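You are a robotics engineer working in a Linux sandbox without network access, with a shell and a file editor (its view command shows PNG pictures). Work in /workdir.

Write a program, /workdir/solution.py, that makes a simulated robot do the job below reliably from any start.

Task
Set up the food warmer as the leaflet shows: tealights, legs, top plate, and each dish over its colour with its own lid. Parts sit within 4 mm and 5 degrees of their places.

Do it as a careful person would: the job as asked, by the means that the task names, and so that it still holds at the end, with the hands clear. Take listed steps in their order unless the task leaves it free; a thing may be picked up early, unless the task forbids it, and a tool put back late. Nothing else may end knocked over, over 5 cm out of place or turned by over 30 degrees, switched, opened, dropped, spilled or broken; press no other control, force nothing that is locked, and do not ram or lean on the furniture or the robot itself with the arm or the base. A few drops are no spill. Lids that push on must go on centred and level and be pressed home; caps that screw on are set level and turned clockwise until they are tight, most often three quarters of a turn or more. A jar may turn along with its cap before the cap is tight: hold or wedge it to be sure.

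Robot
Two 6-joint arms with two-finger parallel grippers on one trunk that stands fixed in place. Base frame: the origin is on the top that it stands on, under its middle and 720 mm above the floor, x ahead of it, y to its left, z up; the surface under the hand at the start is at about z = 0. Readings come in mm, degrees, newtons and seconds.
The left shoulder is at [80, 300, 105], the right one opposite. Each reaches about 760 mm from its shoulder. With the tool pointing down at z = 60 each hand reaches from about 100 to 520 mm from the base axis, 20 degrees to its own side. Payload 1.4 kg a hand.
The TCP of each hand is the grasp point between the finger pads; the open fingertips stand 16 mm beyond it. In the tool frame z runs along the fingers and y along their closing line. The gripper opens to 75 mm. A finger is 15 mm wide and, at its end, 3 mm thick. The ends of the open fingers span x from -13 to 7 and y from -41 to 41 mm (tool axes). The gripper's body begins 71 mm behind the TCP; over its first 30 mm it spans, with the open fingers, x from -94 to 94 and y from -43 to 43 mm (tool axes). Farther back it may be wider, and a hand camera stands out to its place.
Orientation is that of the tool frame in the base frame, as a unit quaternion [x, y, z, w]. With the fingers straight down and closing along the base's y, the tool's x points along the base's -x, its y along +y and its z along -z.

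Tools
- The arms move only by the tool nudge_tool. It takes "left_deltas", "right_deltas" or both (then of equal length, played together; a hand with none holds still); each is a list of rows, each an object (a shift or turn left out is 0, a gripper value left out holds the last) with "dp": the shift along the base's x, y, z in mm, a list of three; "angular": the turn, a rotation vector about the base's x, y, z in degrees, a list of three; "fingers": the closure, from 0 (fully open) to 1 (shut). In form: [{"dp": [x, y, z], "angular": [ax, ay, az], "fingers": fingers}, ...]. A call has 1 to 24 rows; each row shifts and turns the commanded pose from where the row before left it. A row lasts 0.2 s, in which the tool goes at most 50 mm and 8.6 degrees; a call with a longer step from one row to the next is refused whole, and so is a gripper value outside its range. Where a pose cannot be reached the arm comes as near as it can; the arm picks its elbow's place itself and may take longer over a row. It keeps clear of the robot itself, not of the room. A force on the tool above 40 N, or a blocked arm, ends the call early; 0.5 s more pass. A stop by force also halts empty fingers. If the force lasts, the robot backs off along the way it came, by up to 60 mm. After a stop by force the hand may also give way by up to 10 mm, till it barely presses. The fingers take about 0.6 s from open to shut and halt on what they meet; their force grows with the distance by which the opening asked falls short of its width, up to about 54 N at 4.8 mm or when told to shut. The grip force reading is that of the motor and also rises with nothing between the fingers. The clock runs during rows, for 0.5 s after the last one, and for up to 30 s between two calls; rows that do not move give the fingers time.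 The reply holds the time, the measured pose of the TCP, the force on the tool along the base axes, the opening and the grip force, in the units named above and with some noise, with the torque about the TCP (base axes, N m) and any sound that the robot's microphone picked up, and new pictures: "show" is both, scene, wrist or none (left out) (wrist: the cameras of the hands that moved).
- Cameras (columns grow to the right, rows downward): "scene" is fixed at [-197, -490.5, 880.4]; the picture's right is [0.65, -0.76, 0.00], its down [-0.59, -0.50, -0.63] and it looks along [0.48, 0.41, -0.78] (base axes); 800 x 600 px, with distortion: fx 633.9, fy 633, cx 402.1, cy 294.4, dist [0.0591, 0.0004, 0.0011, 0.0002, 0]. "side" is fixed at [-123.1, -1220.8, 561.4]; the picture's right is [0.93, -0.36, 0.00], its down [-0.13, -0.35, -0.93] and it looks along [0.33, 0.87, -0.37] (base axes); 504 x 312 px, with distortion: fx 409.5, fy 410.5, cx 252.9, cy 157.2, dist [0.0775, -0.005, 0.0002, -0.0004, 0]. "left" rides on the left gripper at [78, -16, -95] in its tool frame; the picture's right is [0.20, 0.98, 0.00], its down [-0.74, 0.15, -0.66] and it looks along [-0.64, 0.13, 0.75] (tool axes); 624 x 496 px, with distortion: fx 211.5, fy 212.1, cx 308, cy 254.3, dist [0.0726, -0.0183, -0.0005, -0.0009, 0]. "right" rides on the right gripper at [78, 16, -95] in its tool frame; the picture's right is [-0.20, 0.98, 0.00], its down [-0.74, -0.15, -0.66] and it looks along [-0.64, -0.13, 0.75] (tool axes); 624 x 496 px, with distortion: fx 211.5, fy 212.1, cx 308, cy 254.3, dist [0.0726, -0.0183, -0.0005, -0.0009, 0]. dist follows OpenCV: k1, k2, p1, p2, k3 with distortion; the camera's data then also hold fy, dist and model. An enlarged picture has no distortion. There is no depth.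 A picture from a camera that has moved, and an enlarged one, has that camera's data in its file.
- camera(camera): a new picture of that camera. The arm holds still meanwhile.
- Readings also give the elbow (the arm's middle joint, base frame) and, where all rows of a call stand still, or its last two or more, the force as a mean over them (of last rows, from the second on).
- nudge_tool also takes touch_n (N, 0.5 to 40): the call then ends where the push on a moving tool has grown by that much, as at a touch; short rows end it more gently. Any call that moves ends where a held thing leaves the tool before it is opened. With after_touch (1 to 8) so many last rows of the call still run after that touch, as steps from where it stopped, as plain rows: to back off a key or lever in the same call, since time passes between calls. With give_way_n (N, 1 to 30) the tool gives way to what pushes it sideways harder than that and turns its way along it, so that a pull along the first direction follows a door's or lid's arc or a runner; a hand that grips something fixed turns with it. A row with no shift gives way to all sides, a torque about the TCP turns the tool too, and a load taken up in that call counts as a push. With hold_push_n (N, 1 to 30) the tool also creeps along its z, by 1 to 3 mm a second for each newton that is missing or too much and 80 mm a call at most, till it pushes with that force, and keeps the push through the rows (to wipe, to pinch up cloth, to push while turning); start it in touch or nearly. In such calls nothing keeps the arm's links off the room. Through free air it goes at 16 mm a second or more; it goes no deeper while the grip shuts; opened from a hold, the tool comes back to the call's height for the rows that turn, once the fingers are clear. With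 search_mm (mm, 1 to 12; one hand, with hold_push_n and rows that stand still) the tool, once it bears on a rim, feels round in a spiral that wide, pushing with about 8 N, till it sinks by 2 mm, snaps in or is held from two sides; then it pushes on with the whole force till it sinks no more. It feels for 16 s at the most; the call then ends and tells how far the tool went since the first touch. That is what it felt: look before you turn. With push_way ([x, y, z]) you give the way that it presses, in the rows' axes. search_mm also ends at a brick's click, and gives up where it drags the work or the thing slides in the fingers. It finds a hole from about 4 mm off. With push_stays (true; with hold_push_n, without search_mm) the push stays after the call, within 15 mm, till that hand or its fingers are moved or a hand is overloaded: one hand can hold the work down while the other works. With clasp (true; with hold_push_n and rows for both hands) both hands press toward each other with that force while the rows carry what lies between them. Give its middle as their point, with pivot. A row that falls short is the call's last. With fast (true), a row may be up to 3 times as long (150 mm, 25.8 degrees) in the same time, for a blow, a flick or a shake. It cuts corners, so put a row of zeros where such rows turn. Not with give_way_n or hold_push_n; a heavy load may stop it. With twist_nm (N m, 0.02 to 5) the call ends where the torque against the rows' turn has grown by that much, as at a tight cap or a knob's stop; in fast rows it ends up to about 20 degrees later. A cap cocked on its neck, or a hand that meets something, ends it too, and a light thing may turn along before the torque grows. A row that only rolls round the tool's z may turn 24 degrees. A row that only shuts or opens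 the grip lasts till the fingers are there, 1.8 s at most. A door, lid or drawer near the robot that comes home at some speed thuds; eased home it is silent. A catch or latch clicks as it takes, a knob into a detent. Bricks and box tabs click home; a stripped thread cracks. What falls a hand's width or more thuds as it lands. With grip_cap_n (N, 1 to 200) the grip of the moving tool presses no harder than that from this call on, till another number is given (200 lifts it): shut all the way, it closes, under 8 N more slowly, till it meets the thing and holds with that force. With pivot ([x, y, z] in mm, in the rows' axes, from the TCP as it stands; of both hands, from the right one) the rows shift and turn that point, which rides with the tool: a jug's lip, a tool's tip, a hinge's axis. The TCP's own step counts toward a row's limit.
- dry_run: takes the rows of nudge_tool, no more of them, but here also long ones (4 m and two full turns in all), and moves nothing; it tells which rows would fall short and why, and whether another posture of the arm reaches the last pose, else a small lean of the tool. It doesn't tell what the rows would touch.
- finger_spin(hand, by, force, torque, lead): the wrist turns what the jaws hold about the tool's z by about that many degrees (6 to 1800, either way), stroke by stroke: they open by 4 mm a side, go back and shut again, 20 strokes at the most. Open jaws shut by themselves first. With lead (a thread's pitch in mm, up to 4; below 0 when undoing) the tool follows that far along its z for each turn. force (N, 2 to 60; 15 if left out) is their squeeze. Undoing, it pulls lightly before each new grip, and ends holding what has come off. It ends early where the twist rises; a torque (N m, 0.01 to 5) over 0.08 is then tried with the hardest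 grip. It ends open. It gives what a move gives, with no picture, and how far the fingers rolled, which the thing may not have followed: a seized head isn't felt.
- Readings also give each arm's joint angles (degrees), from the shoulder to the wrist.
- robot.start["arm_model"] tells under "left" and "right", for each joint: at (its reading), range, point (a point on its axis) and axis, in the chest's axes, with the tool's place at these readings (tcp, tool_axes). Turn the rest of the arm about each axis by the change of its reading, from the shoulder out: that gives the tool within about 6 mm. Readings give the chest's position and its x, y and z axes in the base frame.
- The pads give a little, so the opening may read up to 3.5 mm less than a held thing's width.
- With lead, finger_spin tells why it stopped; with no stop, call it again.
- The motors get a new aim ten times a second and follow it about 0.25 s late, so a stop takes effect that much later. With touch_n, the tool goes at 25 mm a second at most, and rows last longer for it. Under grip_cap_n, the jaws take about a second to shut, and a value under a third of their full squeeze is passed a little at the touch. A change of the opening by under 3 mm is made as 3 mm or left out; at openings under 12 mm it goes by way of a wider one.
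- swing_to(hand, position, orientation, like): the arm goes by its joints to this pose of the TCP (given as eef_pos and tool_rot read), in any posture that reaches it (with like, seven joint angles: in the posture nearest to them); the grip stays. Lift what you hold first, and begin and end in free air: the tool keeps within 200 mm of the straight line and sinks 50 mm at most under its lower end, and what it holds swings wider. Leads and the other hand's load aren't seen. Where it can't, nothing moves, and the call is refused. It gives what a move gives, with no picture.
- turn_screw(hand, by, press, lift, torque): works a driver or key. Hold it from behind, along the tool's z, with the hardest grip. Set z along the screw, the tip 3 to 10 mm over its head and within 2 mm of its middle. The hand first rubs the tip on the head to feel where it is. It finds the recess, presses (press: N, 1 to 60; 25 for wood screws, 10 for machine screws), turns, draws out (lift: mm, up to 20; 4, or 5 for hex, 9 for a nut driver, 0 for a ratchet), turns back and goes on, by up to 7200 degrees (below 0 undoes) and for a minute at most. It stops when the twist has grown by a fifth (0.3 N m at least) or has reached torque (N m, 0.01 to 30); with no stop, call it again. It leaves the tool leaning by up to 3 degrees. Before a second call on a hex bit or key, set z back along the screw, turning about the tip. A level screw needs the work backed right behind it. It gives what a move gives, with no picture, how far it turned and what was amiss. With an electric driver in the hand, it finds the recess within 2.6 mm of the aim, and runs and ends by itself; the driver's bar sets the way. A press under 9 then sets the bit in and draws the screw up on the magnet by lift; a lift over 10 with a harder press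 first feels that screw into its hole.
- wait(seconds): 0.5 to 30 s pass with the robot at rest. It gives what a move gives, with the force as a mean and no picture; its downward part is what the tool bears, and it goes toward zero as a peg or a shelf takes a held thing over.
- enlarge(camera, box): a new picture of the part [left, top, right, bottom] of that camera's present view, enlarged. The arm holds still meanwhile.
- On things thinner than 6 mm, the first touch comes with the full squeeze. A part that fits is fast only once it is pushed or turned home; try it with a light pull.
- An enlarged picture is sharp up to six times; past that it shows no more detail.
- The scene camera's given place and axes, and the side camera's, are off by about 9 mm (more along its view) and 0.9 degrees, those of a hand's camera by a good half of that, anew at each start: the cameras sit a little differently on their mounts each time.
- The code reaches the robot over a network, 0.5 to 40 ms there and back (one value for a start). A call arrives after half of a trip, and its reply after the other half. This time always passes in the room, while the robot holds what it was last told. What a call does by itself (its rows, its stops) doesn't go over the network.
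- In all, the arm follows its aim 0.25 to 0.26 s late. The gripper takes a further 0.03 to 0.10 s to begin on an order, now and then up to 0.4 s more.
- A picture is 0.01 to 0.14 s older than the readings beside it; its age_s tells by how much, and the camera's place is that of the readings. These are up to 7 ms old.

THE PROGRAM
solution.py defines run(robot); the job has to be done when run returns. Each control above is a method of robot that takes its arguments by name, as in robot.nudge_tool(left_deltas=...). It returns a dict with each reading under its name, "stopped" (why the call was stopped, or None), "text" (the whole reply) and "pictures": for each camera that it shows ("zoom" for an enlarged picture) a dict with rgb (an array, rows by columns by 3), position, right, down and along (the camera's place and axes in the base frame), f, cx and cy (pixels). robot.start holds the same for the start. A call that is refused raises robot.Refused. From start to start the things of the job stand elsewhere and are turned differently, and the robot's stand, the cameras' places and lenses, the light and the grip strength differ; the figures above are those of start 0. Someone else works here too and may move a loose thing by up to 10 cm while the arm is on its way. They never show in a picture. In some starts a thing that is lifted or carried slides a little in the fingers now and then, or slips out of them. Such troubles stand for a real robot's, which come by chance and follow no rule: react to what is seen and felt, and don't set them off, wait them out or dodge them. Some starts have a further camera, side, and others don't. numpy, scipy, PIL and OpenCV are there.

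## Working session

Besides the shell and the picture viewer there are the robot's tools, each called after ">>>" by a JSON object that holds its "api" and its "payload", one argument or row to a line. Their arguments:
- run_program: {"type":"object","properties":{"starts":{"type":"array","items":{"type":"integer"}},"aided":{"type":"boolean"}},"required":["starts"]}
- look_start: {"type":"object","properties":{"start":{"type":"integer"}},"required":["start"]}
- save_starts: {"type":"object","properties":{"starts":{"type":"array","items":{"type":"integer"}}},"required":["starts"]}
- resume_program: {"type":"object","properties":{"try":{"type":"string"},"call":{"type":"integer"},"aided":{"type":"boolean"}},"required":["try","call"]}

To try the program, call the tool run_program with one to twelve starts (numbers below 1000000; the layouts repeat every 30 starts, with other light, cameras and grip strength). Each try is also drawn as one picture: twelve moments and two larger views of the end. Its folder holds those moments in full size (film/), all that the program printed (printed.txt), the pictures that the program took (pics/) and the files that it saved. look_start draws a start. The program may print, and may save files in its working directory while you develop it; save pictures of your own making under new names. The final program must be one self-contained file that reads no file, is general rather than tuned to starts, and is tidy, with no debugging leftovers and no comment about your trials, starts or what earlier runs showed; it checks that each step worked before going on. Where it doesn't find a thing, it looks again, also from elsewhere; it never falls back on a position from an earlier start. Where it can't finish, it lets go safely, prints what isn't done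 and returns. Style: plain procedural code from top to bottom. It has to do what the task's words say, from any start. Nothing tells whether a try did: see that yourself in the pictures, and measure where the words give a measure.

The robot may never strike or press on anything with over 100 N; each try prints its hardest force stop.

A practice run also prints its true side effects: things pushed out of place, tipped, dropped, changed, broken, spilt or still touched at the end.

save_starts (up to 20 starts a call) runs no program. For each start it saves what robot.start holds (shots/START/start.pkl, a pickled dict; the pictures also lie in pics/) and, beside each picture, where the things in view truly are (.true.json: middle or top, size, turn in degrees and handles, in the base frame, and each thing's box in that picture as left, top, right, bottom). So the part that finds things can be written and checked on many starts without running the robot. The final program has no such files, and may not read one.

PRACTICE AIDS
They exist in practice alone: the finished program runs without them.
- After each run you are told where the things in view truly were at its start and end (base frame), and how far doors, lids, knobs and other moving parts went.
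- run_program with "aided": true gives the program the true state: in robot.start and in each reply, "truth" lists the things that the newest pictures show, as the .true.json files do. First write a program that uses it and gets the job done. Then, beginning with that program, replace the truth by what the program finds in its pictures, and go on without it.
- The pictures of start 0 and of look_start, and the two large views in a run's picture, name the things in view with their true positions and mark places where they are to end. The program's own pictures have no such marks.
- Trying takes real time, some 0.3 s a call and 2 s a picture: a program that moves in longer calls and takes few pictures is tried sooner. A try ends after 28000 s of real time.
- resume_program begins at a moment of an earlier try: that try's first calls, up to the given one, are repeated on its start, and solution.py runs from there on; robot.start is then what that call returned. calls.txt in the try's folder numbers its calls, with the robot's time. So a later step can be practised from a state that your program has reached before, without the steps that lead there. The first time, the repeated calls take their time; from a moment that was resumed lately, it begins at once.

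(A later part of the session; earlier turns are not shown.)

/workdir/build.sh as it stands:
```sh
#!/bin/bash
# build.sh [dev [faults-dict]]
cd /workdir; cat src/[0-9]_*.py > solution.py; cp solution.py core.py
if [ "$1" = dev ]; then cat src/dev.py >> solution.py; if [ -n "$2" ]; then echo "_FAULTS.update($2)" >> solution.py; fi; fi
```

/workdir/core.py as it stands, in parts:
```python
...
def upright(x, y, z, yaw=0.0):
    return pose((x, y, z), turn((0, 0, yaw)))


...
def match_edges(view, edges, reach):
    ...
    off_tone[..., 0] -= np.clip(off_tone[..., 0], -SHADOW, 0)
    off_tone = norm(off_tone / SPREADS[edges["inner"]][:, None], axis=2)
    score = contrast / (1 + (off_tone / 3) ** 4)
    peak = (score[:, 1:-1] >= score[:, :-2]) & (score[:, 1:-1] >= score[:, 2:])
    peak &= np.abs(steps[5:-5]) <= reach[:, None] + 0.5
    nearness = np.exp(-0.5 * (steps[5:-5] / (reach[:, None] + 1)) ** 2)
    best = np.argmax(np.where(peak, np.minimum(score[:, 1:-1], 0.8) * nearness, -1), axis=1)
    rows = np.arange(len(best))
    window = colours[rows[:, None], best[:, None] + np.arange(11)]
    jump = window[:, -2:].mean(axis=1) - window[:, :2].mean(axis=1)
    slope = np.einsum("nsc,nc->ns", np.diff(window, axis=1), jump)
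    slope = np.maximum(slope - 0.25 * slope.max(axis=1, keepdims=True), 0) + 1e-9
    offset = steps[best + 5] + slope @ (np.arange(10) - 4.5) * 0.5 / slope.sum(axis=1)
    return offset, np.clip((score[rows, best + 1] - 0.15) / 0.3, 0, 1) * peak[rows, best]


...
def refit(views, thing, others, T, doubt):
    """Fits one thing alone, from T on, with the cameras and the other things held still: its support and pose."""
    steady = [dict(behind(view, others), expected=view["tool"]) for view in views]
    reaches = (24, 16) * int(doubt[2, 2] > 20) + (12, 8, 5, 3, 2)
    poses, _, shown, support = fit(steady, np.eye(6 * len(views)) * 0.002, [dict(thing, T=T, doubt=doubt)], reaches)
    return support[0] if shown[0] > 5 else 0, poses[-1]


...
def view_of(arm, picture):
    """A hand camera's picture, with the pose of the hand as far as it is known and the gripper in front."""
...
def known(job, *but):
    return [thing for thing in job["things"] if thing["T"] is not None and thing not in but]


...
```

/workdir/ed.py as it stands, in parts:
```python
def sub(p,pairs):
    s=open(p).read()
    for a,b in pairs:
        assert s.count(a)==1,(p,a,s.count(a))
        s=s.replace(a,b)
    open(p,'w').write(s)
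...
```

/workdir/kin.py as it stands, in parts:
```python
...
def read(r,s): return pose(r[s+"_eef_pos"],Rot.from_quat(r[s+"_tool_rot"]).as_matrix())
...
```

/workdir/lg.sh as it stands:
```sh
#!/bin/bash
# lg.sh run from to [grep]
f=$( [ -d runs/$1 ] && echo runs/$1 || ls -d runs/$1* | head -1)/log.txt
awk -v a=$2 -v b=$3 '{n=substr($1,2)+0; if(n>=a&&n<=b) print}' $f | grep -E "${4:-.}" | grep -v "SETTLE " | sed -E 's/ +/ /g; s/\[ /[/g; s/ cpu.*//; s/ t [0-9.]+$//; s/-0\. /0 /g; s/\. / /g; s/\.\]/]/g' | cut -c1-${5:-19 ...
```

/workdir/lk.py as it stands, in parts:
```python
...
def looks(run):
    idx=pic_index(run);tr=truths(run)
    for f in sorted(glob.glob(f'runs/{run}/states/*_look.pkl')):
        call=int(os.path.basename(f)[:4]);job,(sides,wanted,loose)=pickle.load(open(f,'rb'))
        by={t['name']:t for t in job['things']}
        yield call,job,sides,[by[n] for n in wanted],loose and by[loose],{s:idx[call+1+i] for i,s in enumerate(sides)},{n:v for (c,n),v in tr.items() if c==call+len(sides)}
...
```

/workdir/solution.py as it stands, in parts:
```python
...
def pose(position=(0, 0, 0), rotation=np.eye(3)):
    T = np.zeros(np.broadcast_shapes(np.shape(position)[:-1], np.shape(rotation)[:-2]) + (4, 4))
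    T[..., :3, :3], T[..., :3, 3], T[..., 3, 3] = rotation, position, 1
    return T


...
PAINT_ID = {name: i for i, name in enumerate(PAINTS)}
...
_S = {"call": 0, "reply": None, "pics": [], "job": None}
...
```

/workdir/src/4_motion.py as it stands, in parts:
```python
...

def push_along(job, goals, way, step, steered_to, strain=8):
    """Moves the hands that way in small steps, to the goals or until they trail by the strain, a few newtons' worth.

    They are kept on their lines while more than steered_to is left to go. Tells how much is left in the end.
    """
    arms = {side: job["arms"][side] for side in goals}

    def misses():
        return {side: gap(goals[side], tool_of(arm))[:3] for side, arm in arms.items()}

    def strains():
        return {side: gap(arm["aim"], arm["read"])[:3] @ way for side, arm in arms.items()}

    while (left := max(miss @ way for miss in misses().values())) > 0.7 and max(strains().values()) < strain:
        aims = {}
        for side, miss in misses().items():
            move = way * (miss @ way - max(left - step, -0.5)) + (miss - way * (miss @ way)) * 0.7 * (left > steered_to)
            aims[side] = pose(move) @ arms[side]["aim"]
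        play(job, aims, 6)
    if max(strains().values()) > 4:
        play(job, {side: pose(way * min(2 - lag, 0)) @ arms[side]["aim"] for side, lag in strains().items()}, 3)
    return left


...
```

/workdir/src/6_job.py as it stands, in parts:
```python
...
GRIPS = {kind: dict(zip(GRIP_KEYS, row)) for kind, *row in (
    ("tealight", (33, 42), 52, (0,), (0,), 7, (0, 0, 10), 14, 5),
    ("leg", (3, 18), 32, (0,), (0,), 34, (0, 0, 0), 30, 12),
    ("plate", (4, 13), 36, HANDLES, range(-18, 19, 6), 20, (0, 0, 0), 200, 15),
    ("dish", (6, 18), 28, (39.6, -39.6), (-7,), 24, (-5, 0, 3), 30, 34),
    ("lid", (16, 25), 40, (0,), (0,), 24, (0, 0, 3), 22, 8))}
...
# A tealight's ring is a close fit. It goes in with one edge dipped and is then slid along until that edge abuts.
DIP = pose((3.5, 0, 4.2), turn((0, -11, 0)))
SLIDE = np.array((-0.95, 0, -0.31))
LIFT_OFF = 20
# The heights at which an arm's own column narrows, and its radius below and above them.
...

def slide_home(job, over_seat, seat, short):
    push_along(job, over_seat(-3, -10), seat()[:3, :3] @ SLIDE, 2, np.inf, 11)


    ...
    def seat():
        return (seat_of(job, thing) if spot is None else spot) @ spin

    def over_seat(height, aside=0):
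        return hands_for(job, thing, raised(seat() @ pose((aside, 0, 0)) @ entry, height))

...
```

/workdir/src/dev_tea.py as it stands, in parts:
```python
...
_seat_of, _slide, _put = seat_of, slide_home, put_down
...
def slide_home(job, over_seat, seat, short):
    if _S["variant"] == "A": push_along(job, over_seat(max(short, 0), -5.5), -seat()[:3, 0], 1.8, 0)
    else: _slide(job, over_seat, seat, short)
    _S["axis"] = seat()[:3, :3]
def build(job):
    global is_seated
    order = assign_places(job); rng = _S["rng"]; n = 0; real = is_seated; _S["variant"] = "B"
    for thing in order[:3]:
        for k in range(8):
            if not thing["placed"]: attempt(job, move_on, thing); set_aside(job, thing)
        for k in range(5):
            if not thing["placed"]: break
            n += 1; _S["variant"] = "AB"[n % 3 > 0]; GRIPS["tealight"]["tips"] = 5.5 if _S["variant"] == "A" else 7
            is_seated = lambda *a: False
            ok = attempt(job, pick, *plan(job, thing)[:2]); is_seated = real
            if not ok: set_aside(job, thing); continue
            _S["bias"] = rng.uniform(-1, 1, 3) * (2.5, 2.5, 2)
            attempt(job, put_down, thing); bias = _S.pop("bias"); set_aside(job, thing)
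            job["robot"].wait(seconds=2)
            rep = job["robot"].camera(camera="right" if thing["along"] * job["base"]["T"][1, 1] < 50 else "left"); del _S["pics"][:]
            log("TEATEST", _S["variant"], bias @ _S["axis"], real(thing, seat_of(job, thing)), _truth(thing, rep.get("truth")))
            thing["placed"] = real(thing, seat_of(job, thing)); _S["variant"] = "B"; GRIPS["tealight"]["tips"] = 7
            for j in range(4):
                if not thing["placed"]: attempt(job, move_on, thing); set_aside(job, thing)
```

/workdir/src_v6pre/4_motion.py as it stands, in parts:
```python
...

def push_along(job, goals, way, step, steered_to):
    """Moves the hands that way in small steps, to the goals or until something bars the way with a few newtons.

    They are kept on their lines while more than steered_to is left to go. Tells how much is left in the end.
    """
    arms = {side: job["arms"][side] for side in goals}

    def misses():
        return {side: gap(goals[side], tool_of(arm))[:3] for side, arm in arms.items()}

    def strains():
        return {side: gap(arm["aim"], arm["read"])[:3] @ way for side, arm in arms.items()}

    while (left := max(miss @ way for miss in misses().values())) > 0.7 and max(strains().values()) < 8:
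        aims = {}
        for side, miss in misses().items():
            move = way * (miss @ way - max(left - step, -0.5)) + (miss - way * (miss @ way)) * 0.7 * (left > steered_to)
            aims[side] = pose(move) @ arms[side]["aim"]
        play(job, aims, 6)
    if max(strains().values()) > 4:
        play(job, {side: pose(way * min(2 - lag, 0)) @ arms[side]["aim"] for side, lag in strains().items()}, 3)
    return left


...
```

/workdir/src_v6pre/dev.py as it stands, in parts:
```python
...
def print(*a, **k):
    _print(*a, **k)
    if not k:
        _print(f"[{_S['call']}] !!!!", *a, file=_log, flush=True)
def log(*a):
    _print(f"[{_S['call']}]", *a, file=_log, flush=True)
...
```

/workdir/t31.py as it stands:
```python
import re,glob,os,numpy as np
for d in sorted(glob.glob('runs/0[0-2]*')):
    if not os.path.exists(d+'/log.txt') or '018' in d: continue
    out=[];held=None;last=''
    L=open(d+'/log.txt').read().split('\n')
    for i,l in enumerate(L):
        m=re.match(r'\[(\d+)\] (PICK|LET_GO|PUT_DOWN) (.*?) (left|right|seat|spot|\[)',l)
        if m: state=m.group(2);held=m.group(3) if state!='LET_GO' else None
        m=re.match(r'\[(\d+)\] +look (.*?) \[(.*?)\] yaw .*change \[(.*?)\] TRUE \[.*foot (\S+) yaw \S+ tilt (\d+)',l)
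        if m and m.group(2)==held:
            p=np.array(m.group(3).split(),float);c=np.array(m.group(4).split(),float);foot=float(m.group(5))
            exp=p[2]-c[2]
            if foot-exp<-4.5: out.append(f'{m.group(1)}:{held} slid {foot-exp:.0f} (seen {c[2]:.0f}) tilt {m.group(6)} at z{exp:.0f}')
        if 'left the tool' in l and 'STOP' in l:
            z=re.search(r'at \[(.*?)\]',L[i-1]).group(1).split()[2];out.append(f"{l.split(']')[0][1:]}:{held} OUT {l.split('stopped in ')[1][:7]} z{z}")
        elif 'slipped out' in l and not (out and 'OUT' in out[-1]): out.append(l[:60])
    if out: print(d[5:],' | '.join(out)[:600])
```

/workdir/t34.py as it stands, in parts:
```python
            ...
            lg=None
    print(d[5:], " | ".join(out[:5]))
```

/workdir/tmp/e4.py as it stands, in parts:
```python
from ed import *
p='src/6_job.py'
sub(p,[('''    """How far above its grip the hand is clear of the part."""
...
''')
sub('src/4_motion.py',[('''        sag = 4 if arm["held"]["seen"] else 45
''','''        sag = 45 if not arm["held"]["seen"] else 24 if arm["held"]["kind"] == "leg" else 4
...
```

```bash
cd /workdir && grep -h TEATEST runs/026*/log.txt | cut -c1-140; grep -n "missed" runs/026_start48/log.txt | head -3; n=$(grep -m1 "missed" runs/026_start48/log.txt | sed -E 's/^\[([0-9]+).*/\1/'); ./lg.sh 026_start48 $((n-12)) $n . 200
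```

```text
[124] TEATEST B [1.1 2.7 1.4] True TRUE [241.0, -287.0] foot 22.0 yaw 128.0 tilt 0
[155] TEATEST B [ 1.2  2.7 -0. ] False TRUE [242.0, -287.0] foot 22.0 yaw 116.0 tilt 7
[227] TEATEST B [ 2.4 -1.2  1. ] True TRUE [241.0, -288.0] foot 22.0 yaw 54.0 tilt 0
[257] TEATEST B [ 0.2 -2.6 -1. ] False TRUE [243.0, -289.0] foot 21.0 yaw 42.0 tilt 8
[482] TEATEST A [-1.1  2.6 -1.7] True TRUE [241.0, -189.0] foot 22.0 yaw -94.0 tilt 0
[518] TEATEST B [ 0.9 -2.7  1.1] True TRUE [242.0, -190.0] foot 22.0 yaw -95.0 tilt 0
[549] TEATEST B [-0.   2.5  0.8] False TRUE [241.0, -189.0] foot 21.0 yaw -95.0 tilt 6
[749] TEATEST A [-0.2 -2.6 -0.8] False TRUE [243.0, -91.0] foot 22.0 yaw 107.0 tilt 8
[178] TEATEST B [-0.7 -2.2  0.8] True TRUE [241.0, -288.0] foot 22.0 yaw 25.0 tilt 0
[136] TEATEST B [ 0.7 -1.2  0.6] True TRUE [241.0, -288.0] foot 22.0 yaw 101.0 tilt 0
[181] TEATEST B [-0.3  0.9 -0.3] True TRUE [241.0, -288.0] foot 22.0 yaw 23.0 tilt 0
[214] TEATEST B [0.2 1.2 0.8] True TRUE [241.0, -287.0] foot 22.0 yaw 17.0 tilt 0
[330] TEATEST B [ 0.1  1.9 -1.4] False TRUE [242.0, -189.0] foot 22.0 yaw -146.0 tilt 6
[452] TEATEST B [0.5 2.2 0.5] True TRUE [240.0, -189.0] foot 22.0 yaw -148.0 tilt 0
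[527] TEATEST B [ 1.7 -1.4  1.4] True TRUE [242.0, -92.0] foot 22.0 yaw 107.0 tilt 0
[569] TEATEST B [-1.4 -1.8  0.9] True TRUE [241.0, -92.0] foot 22.0 yaw 77.0 tilt 0
[138] TEATEST B [-0.4 -1.2 -0.4] True TRUE [241.0, -288.0] foot 22.0 yaw 119.0 tilt 0
[191] TEATEST B [2.1 1.4 1.6] True TRUE [241.0, -287.0] foot 22.0 yaw 144.0 tilt 0
[314] TEATEST B [ 1.9 -0.5 -1.3] False TRUE [244.0, -188.0] foot 22.0 yaw -65.0 tilt 10
[530] TEATEST B [0.  0.6 1.3] True TRUE [241.0, -92.0] foot 22.0 yaw 138.0 tilt 0
186:[114] !!!! Setback: the fingers missed the tealight 2.
202:[123] !!!! Setback: the fingers missed the tealight 2.
218:[132] !!!! Setback: the fingers missed the tealight 2.
[102] .r n3 cmd [0 0 0 0 0 0] got [-1 -0.4 0 0 0.5 0.1] at [237.9 -288 45.8] F [0.3 1.2 -0.7] op 51.7 g 0.1
[103] .r n9 cmd [1.7 -0.7 45.7 -0.5 -0.2 0.3] got [0.3 -0.4 44.6 -0.4 0.2 0 ] at [238.2 -288.4 90.4] F [0.6 -0.3 -1 ] op 51.7 g 0.0
[104] locate cam change [-0.4 0.7 0.3 0 -0.2 0.1] board:42/0.90 base:83/1.00 plate:80/0.86 yellowlid:18/0.66 greenlid:37/0.67
[104] refit tealight 2 slack 0.7/1.0 support 1.00 change [0.1 -0.1 0.6 -0.7 -1.1 0 ]
[104] look base [233.7 -188.6 8 ] yaw -0.0 tilt 0.0 change [0.1 -0.2 0 0 0 -0.1] TRUE [241.0, -190.0] foot 8.0 yaw -90.0 tilt 0
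[104] look tealight 2 [233.7 -286.5 22.5] yaw -23.9 tilt 1.3 change [0.1 -0.1 0.6 -0.7 -1.1 0 ] TRUE [241.0, -288.0] foot 22.0 yaw 121.0 tilt 0
[104] seated? tealight 2 True [0.1 0 0 ]
[104] INSTALLED tealight 2
[104] PICK tealight 2 right at [233.7 -286.5 45 ] lean 0 roll -22
[105] .r n3 cmd [0 0 0 0 0 0] got [0.1 0 0.1 0 0 0 ] at [238.3 -288.4 90.5] F [0.2 0.1 -0.5] op 51.7 g 0.1
[106] .r n4 cmd [4.8 -2 -3.1 1.9 6 5.7] got [5.1 -1.7 -2.9 1.9 5.4 5.8] at [243.4 -290.1 87.6] F [-1.4 0.3 -0.3] op 51.7 g 0.0
[107] .r n2 cmd [-1.3 0.1 0.1 0.4 0.4 -0.2] got [-1 -0.2 0.3 0.3 0.7 0 ] at [242.4 -290.3 87.9] F [1.2 -0.3 1.1] op 51.7 g 0.1
[108] locate cam change [0.5 0.2 0.6 -0.1 -0.1 0.1] board:40/0.90 base:88/1.00 plate:81/0.80 redlid:6/0.69 yellowlid:8/0.55 greenlid:37/0.69 tealight2:22/1.00
[108] look tealight 2 [233.4 -286.3 22 ] yaw -23.9 tilt 0.0 change [-0.3 0.2 0 0 0 0 ] TRUE [241.0, -288.0] foot 22.0 yaw 121.0 tilt 0
[109] .r n3 cmd [-0.9 0.2 -6.3 0.1 0 0 ] got [-1 0.3 -5.4 0.1 0 0 ] at [241.4 -290 82.5] F [0.6 0.2 0.6] op 51.7 g 0.1
[109] settled [-0.2 0.2 -1.1 0 -0.2 -0.2]
[110] .r n8 cmd [0.3 0.2 -40.1 0.1 -0.2 -0.2] got [-0.2 1.1 -39.5 -0.1 0 -0.1] at [241.2 -288.9 43 ] F [4 -0.1 0.9] op 51.7 g 0.1
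[111] .r n2 cmd [0.5 -0.8 0 0 0 0 ] got [0.6 -0.7 -0.5 0 0 -0.3] at [241.8 -289.6 42.5] F [-0.1 0.8 0.2] op 51.7 g 0.0
[111] settled [-0.1 -0.2 -0.1 0.2 -0.2 0.2]
[112] .r n3 cmd [0 0 0 0 0 0] got [-0.8 -0.1 -0.9 0.2 0.1 0 ] at [241 -289.7 41.6] F [-0.6 1.1 0.7] op 45.6 g 11.7
[113] .r n3 cmd [0 0 0 0 0 0] got [0 -0.1 0 0 0 0 ] at [241 -289.8 41.6] F [-0.9 0.9 -0.6] op 51.6 g 0.1
[114] .r n5 cmd [-1 -0.2 19.1 0.2 0.1 0 ] got [-1 -0.6 17.7 0.3 0.2 0.1] at [240 -290.4 59.3] F [0.5 0.4 -0.1] op 51.6 g 0.1
[114] !!!! Setback: the fingers missed the tealight 2.
[114] PICK tealight 2 right at [233.4 -286.3 45 ] lean 0 roll 8
```

```bash
cd /workdir && sed -i 's/" | ".join(out\[:5\])/"\\n   " + "\\n   ".join(out)/' t34.py && python3 t34.py 026_start37 026_start63; python3 t31.py 2>&1 | tail -15
```

```text
026_start37 
   r off 0.7 z 2.3 hand 24.6 -> h 0.3 ok t0
   r off -0.5 z 2.1 hand 25.1 -> h -1.0 ok t0
   r off 0.8 z 3.6 hand 25.3 -> h 3.2 NO t7
   r off 0.3 z 4.2 hand 25.8 -> h 0.5 ok t0
   r off -1.8 z 2.5 hand 24.1 -> h -0.5 ok t0
   r off 4.1 z 3.7 hand 25.5 -> h 5.4 NO t8
   r off 3.3 z 4.8 hand 27.2 -> h 4.7 NO t9
   r off 3.9 z 4.1 hand 26.0 -> h 5.0 NO t10
   r off 3.3 z 4.6 hand 26.3 -> h 4.6 NO t10
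   r off 3.4 z 3.9 hand 25.9 -> h 4.4 NO t9
   r off 1.8 z 1.6 hand 23.7 -> h 0.2 ok t0
   r off 1.9 z 5.1 hand 25.9 -> h 2.1 ok t0
   r off -1.5 z 2.4 hand 24.3 -> h -0.5 ok t0
   r off 1.2 z 2.7 hand 24.0 -> h 2.2 NO t6
   r off 2.8 z 4.2 hand 25.7 -> h 5.0 NO t9
   r off 3.3 z 4.7 hand 27.5 -> h 5.7 NO t10
   r off 1.2 z 5.2 hand 28.3 -> h 5.1 NO t8
   r off 4.2 z 4.6 hand 26.9 -> h 5.7 NO t11
   l off 0.3 z 4.5 hand 25.5 -> h 0.3 ok t0
   r off 4.3 z 4.1 hand 25.6 -> h 5.8 NO t8
   r off 3.6 z 5.2 hand 28.7 -> h 5.4 NO t10
   r off 3.0 z 4.9 hand 27.3 -> h 5.1 NO t10
026_start63 
   r off 1.2 z 4.3 hand 23.5 -> h 0.3 ok t0
   r off 1.1 z 3.3 hand 26.1 -> h 0.8 ok t0
   r off -1.1 z 1.9 hand 24.7 -> h -1.1 ok t0
   r off 0.4 z 2.4 hand 24.8 -> h 0.3 ok t0
   r off 3.3 z 4.2 hand 26.6 -> h 6.9 NO t10
   r off 3.2 z 4.8 hand 26.9 -> h 5.7 NO t10
   r off 3.1 z 4.2 hand 25.5 -> h 5.8 NO t10
   r off 3.2 z 4.1 hand 26.6 -> h 5.5 NO t9
   r off 2.6 z 4.0 hand 27.1 -> h 4.6 NO t8
   l off 0.2 z 3.9 hand 25.4 -> h 0.5 ok t0
   r off 0.7 z 2.0 hand 24.0 -> h -1.0 ok t0
025_start52 70:tealight 2 slid -6 (seen -0) tilt 11 at z38 | 182:tealight 1 slid -10 (seen -6) tilt 10 at z46 | 253:leg 1 slid -9 (seen -8) tilt 5 at z73 | 467:leg 1 slid -19 (seen -10) tilt 7 at z41 | 479:leg 1 slid -8 (seen -9) tilt 0 at z30 | 491:leg 1 slid -52 (seen 2) tilt 10 at z74 | 497:leg 1 slid -5 (seen -3) tilt 6 at z102
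025_start54 173:tealight 1 slid -11 (seen -6) tilt 10 at z45 | 270:leg 2 slid -6 (seen -4) tilt 2 at z70
025_start55 177:tealight 1 slid -10 (seen -5) tilt 10 at z43 | 283:leg 1 slid -13 (seen -12) tilt 3 at z71 | 361:red dish slid -5 (seen -3) tilt 3 at z147
025_start56 206:tealight 1 slid -8 (seen -4) tilt 10 at z43 | 314:leg 1 slid -5 (seen -3) tilt 2 at z71 | 656:green lid slid -5 (seen 1) tilt 6 at z148
025_start57 179:tealight 1 slid -7 (seen -3) tilt 10 at z45
025_start58 174:tealight 1 slid -9 (seen -5) tilt 11 at z45
025_start59 174:tealight 1 slid -7 (seen -3) tilt 10 at z44 | 594:green lid slid -6 (seen 1) tilt 7 at z148
025_start60 221:tealight 1 slid -9 (seen -4) tilt 10 at z43 | 224:tealight 1 slid -5 (seen -1) tilt 10 at z37 | 250:tealight 1 slid -5 (seen -0) tilt 6 at z27 | 257:tealight 1 slid -5 (seen -1) tilt 6 at z43 | 259:tealight 1 slid -6 (seen -0) tilt 11 at z43 | 261:tealight 1 slid -6 (seen -0) tilt 11 at z38 | 288:leg 2 slid -5 (seen -2) tilt 2 at z55 | 693:green lid slid -8 (seen 0) tilt 8 at z148
025_start61 177:tealight 1 slid -9 (seen -5) tilt 11 at z42 | 271:leg 1 slid -6 (seen -3) tilt 2 at z69 | 605:green lid OUT row 4 ( z154.5 | 640:green lid slid -6 (seen 1) tilt 8 at z148
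025_start62 134:tealight 2 slid -7 (seen -0) tilt 12 at z40 | 137:tealight 2 slid -7 (seen -0) tilt 11 at z37 | 172:tealight 1 slid -6 (seen -2) tilt 11 at z44 | 200:leg 2 slid -9 (seen -9) tilt 0 at z24
025_start63 178:tealight 2 slid -6 (seen 0) tilt 7 at z26 | 184:tealight 2 slid -6 (seen -1) tilt 6 at z46 | 186:tealight 2 slid -7 (seen 0) tilt 12 at z44 | 188:tealight 2 slid -6 (seen -0) tilt 11 at z38 | 215:tealight 2 slid -6 (seen -0) tilt 11 at z42 | 250:tealight 2 slid -5 (seen -0) tilt 8 at z45 | 252:tealight 2 slid -6 (seen -0) tilt 12 at z42 | 275:tealight 2 slid -5 (seen 0) tilt 8 at z26 | 280:tealight 2 slid -6 (seen -1) tilt 8 at z44 | 282:tealight 2 slid -7 (seen -0) tilt 12 at z42 | 305:tealight 2 slid -6 (seen 0) tilt 10 at z27 | 310:tealight 2 slid -6 (seen -1) tilt 10 at z44 | 312:teali
026_start37 136:tealight 3 slid -6 (seen -0) tilt 11 at z43 | 166:tealight 3 slid -6 (seen -0) tilt 11 at z44 | 238:tealight 3 slid -5 (seen -0) tilt 10 at z42 | 261:tealight 3 slid -5 (seen 0) tilt 8 at z26 | 266:tealight 3 slid -6 (seen -0) tilt 8 at z45 | 268:tealight 3 slid -8 (seen -0) tilt 12 at z42 | 291:tealight 3 slid -6 (seen 0) tilt 9 at z26 | 296:tealight 3 slid -5 (seen -0) tilt 9 at z44 | 298:tealight 3 slid -6 (seen -0) tilt 11 at z42 | 321:tealight 3 slid -6 (seen 0) tilt 10 at z27 | 326:tealight 3 slid -7 (seen -0) tilt 9 at z45 | 328:tealight 3 slid -7 (seen -0) tilt 12 at z43 | 352:teal
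026_start48 158:tealight 2 slid -5 (seen 0) tilt 9 at z39 | 314:tealight 1 slid -10 (seen -4) tilt 10 at z43 | 316:tealight 1 slid -6 (seen -0) tilt 10 at z37
026_start56 161:tealight 3 slid -5 (seen 0) tilt 10 at z44 | 163:tealight 3 slid -5 (seen 0) tilt 10 at z38 | 342:tealight 2 slid -6 (seen -0) tilt 11 at z42 | 369:tealight 2 slid -5 (seen 0) tilt 6 at z26 | 468:tealight 1 slid -11 (seen -6) tilt 11 at z42 | 550:tealight 1 slid -5 (seen -0) tilt 11 at z38
026_start63 119:tealight 3 slid -5 (seen 0) tilt 10 at z37 | 171:tealight 3 slid -5 (seen -0) tilt 10 at z45 | 318:tealight 2 slid -6 (seen -0) tilt 10 at z28 | 327:tealight 2 slid -6 (seen -0) tilt 10 at z46 | 329:tealight 2 slid -5 (seen 0) tilt 11 at z45 | 331:tealight 2 slid -5 (seen -0) tilt 11 at z38 | 353:tealight 2 slid -6 (seen -0) tilt 10 at z28 | 360:tealight 2 slid -6 (seen -1) tilt 10 at z45 | 362:tealight 2 slid -5 (seen -0) tilt 12 at z42 | 383:tealight 2 slid -6 (seen 0) tilt 10 at z28 | 389:tealight 2 slid -6 (seen -2) tilt 8 at z45 | 391:tealight 2 slid -5 (seen 0) tilt 11 at z42 | 411:t
```

```bash
cd /workdir && ./build.sh && cat > t37.py <<'EOF'
"""Apparent radius of standing tealights whose floor is known."""
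import sys;from lk import *
import collections
R=collections.defaultdict(list)
for pat in sys.argv[1:]:
  for d in sorted(glob.glob(f'runs/{pat}')):
    run=os.path.basename(d)
    if not os.path.exists(d+'/log.txt'): continue
    for call,job,sides,wanted,loose,files,tr in looks(run):
        t=loose or (wanted[0] if wanted and not job['arms'][sides[0]]['held'] else None)
        if not t or t['kind']!='tealight' or t['name'] not in tr or tr[t['name']][4]>0: continue
        msg,pics=do(job,sides,wanted,loose,files);arm=job['arms'][sides[0]];view=view_of(arm,pics[sides[0]])
        floor=job['board']['T'][2,3] if tr[t['name']][2]<12 else job['base']['T'][2,3]+14
        T=upright(*t['T'][:2,3],floor,0)
        s,T2=refit([view],t,known(job,t),T,np.diag(np.square([5,5,4.4,.01,.01,.01])))
        R['board' if floor<12 else 'base',run,sides[0]].append(T2[2,3]-floor)
for bg in('board','base'):
    v=np.array([np.mean(x) for k,x in R.items() if k[0]==bg]);print(bg,len(v),v.mean().round(2),v.std().round(2),np.sort(v))
ks=[k[1:] for k in R if k[0]=='base' and ('board',*k[1:]) in R];print(np.corrcoef([[np.mean(R[(b,*k)]) for k in ks] for b in('board','base')])[0,1])
EOF
python3 t37.py '025*' '024*'; sed -i 's/    window = colours\[rows\[:, None\], best\[:, None\] + np.arange(11)\]/    window = colours[rows[:, None], best[:, None] + np.arange(11)] ** 2.2/' core.py; python3 t37.py '025*' '024*'
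```

```text
board 48 -0.29 0.62 [-1.8 -1.4 -1.3 -1.2 -1.2 -1.2 -1.1 -1.1 -0.9 -0.9 -0.8 -0.7 -0.6 -0.5 -0.5 -0.5 -0.4 -0.4 -0.4 -0.4 -0.3 -0.2 -0.2 -0.2 -0.2 -0.1 -0.1 -0.1 -0.1 -0.1 -0.1 -0.1 -0.1 -0.  -0.  -0.   0.   0.1  0.1  0.2  0.3  0.4  0.4
  0.5  0.7  0.8  0.9  1.1]
base 41 2.83 0.64 [1.8 1.9 1.9 2.  2.2 2.2 2.2 2.2 2.3 2.3 2.3 2.3 2.3 2.4 2.5 2.5 2.6 2.6 2.7 2.8 2.8 2.8 2.8 2.8 2.9 2.9 2.9 3.  3.2 3.3 3.3 3.4 3.4 3.4 3.5 3.5 3.6 3.6 3.7 4.1 4.9]
0.6757912054688957
board 48 -1.34 0.65 [-2.7 -2.6 -2.6 -2.3 -2.3 -2.3 -2.2 -2.2 -2.1 -2.1 -2.  -1.9 -1.9 -1.8 -1.8 -1.6 -1.4 -1.4 -1.3 -1.3 -1.3 -1.3 -1.3 -1.3 -1.2 -1.2 -1.2 -1.1 -1.1 -1.  -1.  -1.  -0.9 -0.9 -0.8 -0.8 -0.8 -0.8 -0.8 -0.8 -0.7 -0.7 -0.7
 -0.6 -0.6 -0.4 -0.2 -0.1]
base 41 0.35 0.55 [-0.7 -0.6 -0.4 -0.3 -0.3 -0.2 -0.2 -0.2 -0.2 -0.1 -0.1 -0.   0.1  0.1  0.1  0.2  0.2  0.2  0.2  0.3  0.3  0.3  0.3  0.4  0.4  0.5  0.5  0.5  0.5  0.6  0.6  0.6  0.8  0.8  0.9  0.9  1.2  1.3  1.3  1.5  1.6]
0.4842369049745409
```

```bash
cd /workdir && cat > tmp/e1.py <<'EOF'
from ed import *
sub('src/4_motion.py',[("""def push_along(job, goals, way, step, steered_to, strain=8):
    \"\"\"Moves the hands that way in small steps, to the goals or until they trail by the strain, a few newtons' worth.
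""","""def push_along(job, goals, way, step, steered_to):
    \"\"\"Moves the hands that way in small steps, to the goals or until something bars the way with a few newtons.
"""),("max(strains().values()) < strain:","max(strains().values()) < 8:")])
sub('src/2_vision.py',[("""    window = colours[rows[:, None], best[:, None] + np.arange(11)]
""","""    # Blur swells the small bright disc of a tealight, unless its edge is placed by the amount of light.
    gamma = np.where(edges["inner"] == PAINT_ID["wax"], 2.2, 1)[:, None, None]
    window = colours[rows[:, None], best[:, None] + np.arange(11)] ** gamma
""")])
sub('src/6_job.py',[("""("tealight", (33, 42), 52, (0,), (0,), 7,""","""("tealight", (33, 42), 52, (0,), (0,), 8,"""),
("""        slide_home(job, over_seat, seat, short)
""","""        slide_home(job, over_seat, seat, short)
"""),
("""    push_along(job, over_seat(-3, -10), seat()[:3, :3] @ SLIDE, 2, np.inf, 11)
""","""    for lift in (0, 2):
        if push_along(job, over_seat(max(short, 0) + lift, -5), -seat()[:3, 0], 1.8, 0) < 2.5:
            break
"""),
("""SLIDE = np.array((-0.95, 0, -0.31))
""",""),("DIP = pose((3.5, 0, 4.2)","DIP = pose((3.5, 0, 5.4)")])
sub('src/dev_tea.py',[("""    if _S["variant"] == "A": push_along(job, over_seat(max(short, 0), -5.5), -seat()[:3, 0], 1.8, 0)
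    else: _slide(job, over_seat, seat, short)
""","""    _slide(job, over_seat, seat, short)
"""),("""_S["variant"] = "AB"[n % 3 > 0]; GRIPS["tealight"]["tips"] = 5.5 if _S["variant"] == "A" else 7""","""GRIPS["tealight"]["tips"] = 10"""),
("""GRIPS["tealight"]["tips"] = 7""","""GRIPS["tealight"]["tips"] = 8"""),("(2.5, 2.5, 2)","(1.5, 1.5, 1.5)"),("for k in range(5):","for k in range(4):")])
EOF
PYTHONPATH=. python3 tmp/e1.py && ./build.sh dev && cat src/dev_tea.py >> solution.py && python3 -c "import ast;ast.parse(open('solution.py').read())"
```

```text
(no output)
```

>>> {"api": "run_program", "payload": {
  "starts": [63,37,56],
  "aided": true
}}

```text
start 63: the program ran to its end; ended at 713 s after 535 calls; force stops 0; side effects: none; picture: runs/027_start63/film.png
truly, at the start (base frame, mm): warmer leg middle [441.0, 215.0, 53.0], turned 0.0 degrees; warmer leg middle [441.0, 338.0, 53.0], turned 0.0 degrees; top plate middle [406.0, -190.0, 40.0], turned -90.0 degrees; tealight middle [473.0, 40.0, 16.0], turned -90.0 degrees; red dish middle [221.0, 185.0, 27.0], turned -90.0 degrees; red dish lid middle [331.0, -450.0, 29.0], turned -90.0 degrees; tealight middle [473.0, 112.0, 16.0], turned -90.0 degrees; yellow dish middle [346.0, 205.0, 27.0], turned -90.0 degrees; yellow dish lid middle [445.0, -450.0, 29.0], turned -90.0 degrees; tealight middle [371.0, 325.0, 16.0], turned -90.0 degrees; green dish middle [271.0, 315.0, 27.0], turned -90.0 degrees; green dish lid middle [217.0, -450.0, 29.0], turned -90.0 degrees; warmer base middle [241.0, -190.0, 21.0], turned -90.0 degrees; warmer parts board middle [331.0, -60.0, 10.0], turned -90.0 degrees; blue drying cloth middle [602.0, -497.0, 22.0], its own corners [[544.0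, -388.0, 1.0], [603.0, -503.0, 1.0], [513.0, -625.0, 13.0], [666.0, -511.0, 1.0]], 18% lying open; food warmer leaflet middle [599.0, -60.0, 133.0], turned -90.0 degrees
truly, at the end (base frame, mm): warmer leg middle [441.0, 215.0, 53.0], turned 0.0 degrees; warmer leg middle [441.0, 338.0, 53.0], turned 0.0 degrees; top plate middle [406.0, -190.0, 40.0], turned -90.0 degrees; tealight middle [241.0, -287.0, 30.0], turned 167.0 degrees; red dish middle [221.0, 185.0, 27.0], turned -90.0 degrees; red dish lid middle [331.0, -450.0, 29.0], turned -90.0 degrees; tealight middle [241.0, -190.0, 30.0], turned -93.0 degrees; yellow dish middle [346.0, 205.0, 27.0], turned -90.0 degrees; yellow dish lid middle [445.0, -450.0, 29.0], turned -90.0 degrees; tealight middle [241.0, -92.0, 30.0], turned 105.0 degrees; green dish middle [271.0, 315.0, 27.0], turned -90.0 degrees; green dish lid middle [217.0, -450.0, 29.0], turned -90.0 degrees; warmer base middle [241.0, -190.0, 21.0], turned -90.0 degrees; blue drying cloth middle [602.0, -497.0, 22.0], its own corners [[544.0, -388.0, 1.0], [603.0, -503.0, 1.0], [513.0, -625.0, 13.0], [666.0, -511.0, 1.0]], 18% lying open; warmer parts board middle [331.0, -60.0, 10.0], turned -90.0 degrees
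Not in place: plate, red dish, yellow dish, green dish, red lid, yellow lid, green lid, leg 1, leg 2

start 37: the program ran to its end; ended at 726 s after 541 calls; force stops 0; side effects: none; picture: runs/027_start37/film.png
truly, at the start (base frame, mm): warmer leg middle [441.0, 215.0, 53.0], turned 0.0 degrees; warmer leg middle [441.0, 338.0, 53.0], turned 0.0 degrees; top plate middle [406.0, -190.0, 40.0], turned -90.0 degrees; tealight middle [473.0, 40.0, 16.0], turned -90.0 degrees; red dish middle [221.0, 185.0, 27.0], turned -90.0 degrees; red dish lid middle [331.0, -450.0, 29.0], turned -90.0 degrees; tealight middle [473.0, 112.0, 16.0], turned -90.0 degrees; yellow dish middle [346.0, 205.0, 27.0], turned -90.0 degrees; yellow dish lid middle [445.0, -450.0, 29.0], turned -90.0 degrees; tealight middle [371.0, 325.0, 16.0], turned -90.0 degrees; green dish middle [271.0, 315.0, 27.0], turned -90.0 degrees; green dish lid middle [217.0, -450.0, 29.0], turned -90.0 degrees; warmer base middle [241.0, -190.0, 21.0], turned -90.0 degrees; warmer parts board middle [331.0, -60.0, 10.0], turned -90.0 degrees; food warmer leaflet middle [605.0, -73.0, 133.0], turned -89.0 degrees; blue drying cloth middle [602.0, -497.0, 22.0], its own corners [[544.0, -388.0, 1.0], [603.0, -503.0, 1.0], [513.0, -625.0, 13.0], [666.0, -511.0, 1.0]], 18% lying open
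truly, at the end (base frame, mm): warmer leg middle [441.0, 215.0, 53.0], turned 0.0 degrees; warmer leg middle [441.0, 338.0, 53.0], turned 0.0 degrees; top plate middle [406.0, -190.0, 40.0], turned -90.0 degrees; tealight middle [241.0, -289.0, 30.0], turned 81.0 degrees; red dish middle [221.0, 185.0, 27.0], turned -90.0 degrees; red dish lid middle [331.0, -450.0, 29.0], turned -90.0 degrees; tealight middle [242.0, -190.0, 30.0], turned -97.0 degrees; yellow dish middle [346.0, 205.0, 27.0], turned -90.0 degrees; yellow dish lid middle [445.0, -450.0, 29.0], turned -90.0 degrees; tealight middle [240.0, -92.0, 32.0], turned 106.0 degrees; green dish middle [271.0, 315.0, 27.0], turned -90.0 degrees; green dish lid middle [217.0, -450.0, 29.0], turned -90.0 degrees; warmer base middle [241.0, -190.0, 21.0], turned -90.0 degrees; warmer parts board middle [331.0, -60.0, 10.0], turned -90.0 degrees; blue drying cloth middle [602.0, -497.0, 22.0], its own corners [[544.0, -388.0, 1.0], [603.0, -503.0, 1.0], [513.0, -625.0, 13.0], [666.0, -511.0, 1.0]], 18% lying open
Not in place: plate, red dish, yellow dish, green dish, red lid, yellow lid, green lid, leg 1, leg 2

start 56: the program ran to its end; ended at 886 s after 668 calls; force stops 0; side effects: none; picture: runs/027_start56/film.png
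truly, at the start (base frame, mm): warmer leg middle [441.0, 215.0, 53.0], turned 0.0 degrees; warmer leg middle [441.0, 338.0, 53.0], turned 0.0 degrees; top plate middle [406.0, -190.0, 40.0], turned -90.0 degrees; tealight middle [473.0, 40.0, 16.0], turned -90.0 degrees; red dish middle [221.0, 185.0, 27.0], turned -90.0 degrees; red dish lid middle [331.0, -450.0, 29.0], turned -90.0 degrees; tealight middle [473.0, 112.0, 16.0], turned -90.0 degrees; yellow dish middle [346.0, 205.0, 27.0], turned -90.0 degrees; yellow dish lid middle [445.0, -450.0, 29.0], turned -90.0 degrees; tealight middle [371.0, 325.0, 16.0], turned -90.0 degrees; green dish middle [271.0, 315.0, 27.0], turned -90.0 degrees; green dish lid middle [217.0, -450.0, 29.0], turned -90.0 degrees; warmer base middle [241.0, -190.0, 21.0], turned -90.0 degrees; warmer parts board middle [331.0, -60.0, 10.0], turned -90.0 degrees; blue drying cloth middle [602.0, -497.0, 22.0], its own corners [[544.0, -388.0, 1.0], [603.0, -503.0, 1.0], [513.0, -625.0, 13.0], [666.0, -511.0, 1.0]], 18% lying open; food warmer leaflet middle [599.0, -60.0, 133.0], turned -90.0 degrees
truly, at the end (base frame, mm): warmer leg middle [441.0, 215.0, 53.0], turned 0.0 degrees; warmer leg middle [441.0, 338.0, 53.0], turned 0.0 degrees; top plate middle [406.0, -190.0, 40.0], turned -90.0 degrees; tealight middle [240.0, -288.0, 30.0], turned 159.0 degrees; red dish middle [221.0, 185.0, 27.0], turned -90.0 degrees; red dish lid middle [331.0, -450.0, 29.0], turned -90.0 degrees; tealight middle [241.0, -190.0, 30.0], turned 165.0 degrees; yellow dish middle [346.0, 205.0, 27.0], turned -90.0 degrees; yellow dish lid middle [445.0, -450.0, 29.0], turned -90.0 degrees; tealight middle [241.0, -93.0, 32.0], turned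 103.0 degrees; green dish middle [271.0, 315.0, 27.0], turned -90.0 degrees; green dish lid middle [217.0, -450.0, 29.0], turned -90.0 degrees; warmer base middle [241.0, -190.0, 21.0], turned -90.0 degrees; blue drying cloth middle [602.0, -497.0, 22.0], its own corners [[544.0, -388.0, 1.0], [603.0, -503.0, 1.0], [513.0, -625.0, 13.0], [666.0, -511.0, 1.0]], 18% lying open; warmer parts board middle [331.0, -60.0, 10.0], turned -90.0 degrees
Setback: the tealight 2 slipped out of the right hand.
Not in place: plate, red dish, yellow dish, green dish, red lid, yellow lid, green lid, leg 1, leg 2
```

```bash
cd /workdir && grep -h TEATEST runs/027*/log.txt | cut -c1-140; python3 t34.py 027
```

```text
[114] TEATEST B [0.7 1.6 1. ] True TRUE [241.0, -287.0] foot 22.0 yaw 114.0 tilt 5
[140] TEATEST B [ 0.7  1.6 -0. ] True TRUE [241.0, -287.0] foot 22.0 yaw 105.0 tilt 0
[169] TEATEST B [ 1.4 -0.7  0.8] True TRUE [242.0, -288.0] foot 22.0 yaw 93.0 tilt 0
[207] TEATEST B [ 0.1 -1.5 -0.8] True TRUE [241.0, -289.0] foot 22.0 yaw 81.0 tilt 0
[300] TEATEST B [-0.7  1.5 -1.3] True TRUE [241.0, -190.0] foot 22.0 yaw -95.0 tilt 0
[328] TEATEST B [ 0.5 -1.6  0.8] True TRUE [242.0, -191.0] foot 21.0 yaw -95.0 tilt 6
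[358] TEATEST B [-0.   1.5  0.6] True TRUE [240.0, -191.0] foot 21.0 yaw -96.0 tilt 6
[389] TEATEST B [ 0.4 -1.5 -0.6] True TRUE [242.0, -190.0] foot 22.0 yaw -97.0 tilt 0
[455] TEATEST B [0.8 0.9 0.5] True TRUE [240.0, -92.0] foot 22.0 yaw 107.0 tilt 5
[480] TEATEST B [-0.4  0.6  1.1] True TRUE [241.0, -92.0] foot 22.0 yaw 107.0 tilt 0
[508] TEATEST B [-0.1  1.   0.6] True TRUE [240.0, -92.0] foot 22.0 yaw 107.0 tilt 0
[539] TEATEST B [-0.3  1.4  1.2] True TRUE [240.0, -92.0] foot 21.0 yaw 106.0 tilt 7
[108] TEATEST B [ 0.8 -1.2  1.2] False TRUE [237.0, -287.0] foot 21.0 yaw 174.0 tilt 10
[188] TEATEST B [ 0.9 -0.2  0.7] True TRUE [241.0, -288.0] foot 22.0 yaw -164.0 tilt 0
[213] TEATEST B [0.2 1.2 1.5] True TRUE [241.0, -287.0] foot 21.0 yaw -170.0 tilt 6
[238] TEATEST B [-0.2 -0.7  0.8] False TRUE [237.0, -286.0] foot 20.0 yaw -175.0 tilt 11
[362] TEATEST B [ 0.1 -0.4  0.6] False TRUE [238.0, -192.0] foot 21.0 yaw -130.0 tilt 10
[429] TEATEST B [-1.3  0.2 -1.3] False TRUE [241.0, -190.0] foot 22.0 yaw -174.0 tilt 0
[479] TEATEST B [ 1.7  0.5 -0.4] True TRUE [242.0, -190.0] foot 22.0 yaw 178.0 tilt 0
[505] TEATEST B [-0.   0.5  0.5] True TRUE [241.0, -190.0] foot 22.0 yaw 165.0 tilt 0
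[578] TEATEST B [-0.9 -0.6 -1.2] True TRUE [241.0, -92.0] foot 22.0 yaw 105.0 tilt 0
[605] TEATEST B [1.  0.2 0.6] True TRUE [240.0, -91.0] foot 22.0 yaw 105.0 tilt 0
[630] TEATEST B [ 0.3 -0.3  1.2] True TRUE [241.0, -93.0] foot 22.0 yaw 103.0 tilt 0
[666] TEATEST B [ 0.1 -1.2  0.9] True TRUE [241.0, -93.0] foot 22.0 yaw 103.0 tilt 6
[117] TEATEST B [-0.2 -0.7 -0.3] True TRUE [241.0, -288.0] foot 22.0 yaw -174.0 tilt 0
[143] TEATEST B [1.3 0.9 1.2] True TRUE [242.0, -288.0] foot 22.0 yaw -179.0 tilt 0
[170] TEATEST B [ 0.9  0.7 -0.9] True TRUE [241.0, -287.0] foot 22.0 yaw 175.0 tilt 0
[197] TEATEST B [-0.4  0.1  1. ] True TRUE [241.0, -287.0] foot 21.0 yaw 168.0 tilt 5
[292] TEATEST B [ 0.5  0.7 -0.1] True TRUE [241.0, -190.0] foot 22.0 yaw -96.0 tilt 0
[321] TEATEST B [-0.5 -0.5 -0.9] True TRUE [241.0, -191.0] foot 22.0 yaw -96.0 tilt 0
[347] TEATEST B [-1.   0.5  1.2] True TRUE [240.0, -190.0] foot 22.0 yaw -95.0 tilt 5
[378] TEATEST B [ 0.5  0.4 -1.3] True TRUE [241.0, -190.0] foot 22.0 yaw -93.0 tilt 0
[448] TEATEST B [ 0.8  0.5 -1.3] True TRUE [240.0, -92.0] foot 22.0 yaw 106.0 tilt 0
[473] TEATEST B [ 1.1 -0.7  0.9] True TRUE [242.0, -92.0] foot 22.0 yaw 105.0 tilt 0
[504] TEATEST B [0.7 0.6 0. ] True TRUE [241.0, -92.0] foot 22.0 yaw 105.0 tilt 0
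[533] TEATEST B [-0.7 -0.2  0.1] True TRUE [241.0, -92.0] foot 22.0 yaw 105.0 tilt 0
027_start37 
   r off -0.6 z 6.4 hand 29.3 -> h -0.2 ok t0
   r off -1.5 z 5.8 hand 31.8 -> h -0.9 ok t5
   r off -0.3 z 5.7 hand 31.4 -> h 0.0 ok t0
   r off -0.6 z 5.2 hand 30.1 -> h -0.6 ok t0
   r off 2.3 z 6.5 hand 30.4 -> h 1.0 ok t0
   r off -0.4 z 5.9 hand 31.2 -> h 0.0 ok t0
   r off 0.3 z 4.9 hand 31.0 -> h 1.3 ok t0
   r off -0.4 z 5.9 hand 32.4 -> h 0.9 ok t6
   r off -1.2 z 5.8 hand 29.5 -> h -0.6 ok t6
   r off 1.7 z 4.7 hand 29.9 -> h 0.9 ok t0
   l off 0.1 z 6.9 hand 29.1 -> h 0.2 ok t0
   r off -0.9 z 6.4 hand 30.1 -> h -0.4 ok t5
   r off -0.9 z 6.2 hand 32.0 -> h -1.0 ok t0
   r off -0.3 z 5.8 hand 30.6 -> h -0.7 ok t0
   r off -1.0 z 6.2 hand 31.3 -> h -1.2 ok t7
027_start56 
   r off -0.7 z 6.1 hand 28.6 -> h 0.0 ok t6
   r off -1.7 z 6.1 hand 30.2 -> h -2.1 NO t10
   r off -1.5 z 5.0 hand 28.6 -> h 3.4 NO t12
   r off -1.3 z 5.8 hand 26.1 -> h 0.0 ok t0
   r off -1.1 z 5.9 hand 30.5 -> h -0.7 ok t0
   r off -1.0 z 5.9 hand 29.6 -> h -1.3 ok t6
   r off -2.1 z 6.3 hand 31.7 -> h 2.7 NO t11
   r off -1.4 z 7.6 hand 29.1 -> h 0.1 ok t5
   r off -1.3 z 6.1 hand 27.6 -> h -0.1 ok t7
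   r off -1.1 z 5.5 hand 30.3 -> h -1.5 NO t10
   r off -1.6 z 6.7 hand 29.5 -> h 4.4 NO t11
   r off -0.8 z 6.3 hand 29.6 -> h 0.2 ok t0
   r off -2.3 z 6.4 hand 32.3 -> h 0.6 ok t0
   r off -1.2 z 6.7 hand 31.9 -> h -0.5 ok t0
   l off -1.1 z 4.9 hand 28.1 -> h 0.2 ok t0
   r off 1.4 z 4.5 hand 29.9 -> h 1.3 ok t0
   r off -0.8 z 5.7 hand 29.6 -> h -0.6 ok t0
   r off -1.1 z 5.8 hand 31.3 -> h -1.4 ok t0
   r off -1.2 z 6.4 hand 30.2 -> h -0.6 ok t6
027_start63 
   r off -0.1 z 5.9 hand 27.1 -> h -0.1 ok t0
   r off 0.8 z 4.9 hand 31.2 -> h 0.3 ok t0
   r off -0.6 z 5.8 hand 30.5 -> h -1.1 ok t0
   r off -1.1 z 5.9 hand 31.4 -> h 1.0 ok t0
   r off -0.6 z 6.5 hand 31.4 -> h -0.9 ok t5
   r off 0.5 z 3.7 hand 24.9 -> h 0.2 ok t0
   r off -1.4 z 5.4 hand 31.2 -> h 0.2 ok t0
   r off 0.7 z 4.7 hand 28.7 -> h 1.1 ok t0
   r off -0.7 z 6.1 hand 32.0 -> h -1.0 ok t5
   r off -0.6 z 6.1 hand 30.0 -> h 1.5 ok t0
   l off -2.5 z 8.5 hand 30.1 -> h 0.0 ok t7
   r off -0.1 z 5.5 hand 29.8 -> h 1.4 ok t0
   r off -0.7 z 4.6 hand 29.0 -> h -0.5 ok t0
   r off -0.5 z 5.3 hand 30.8 -> h 0.1 ok t0
   r off 0.3 z 6.8 hand 31.3 -> h 0.1 ok t0
```

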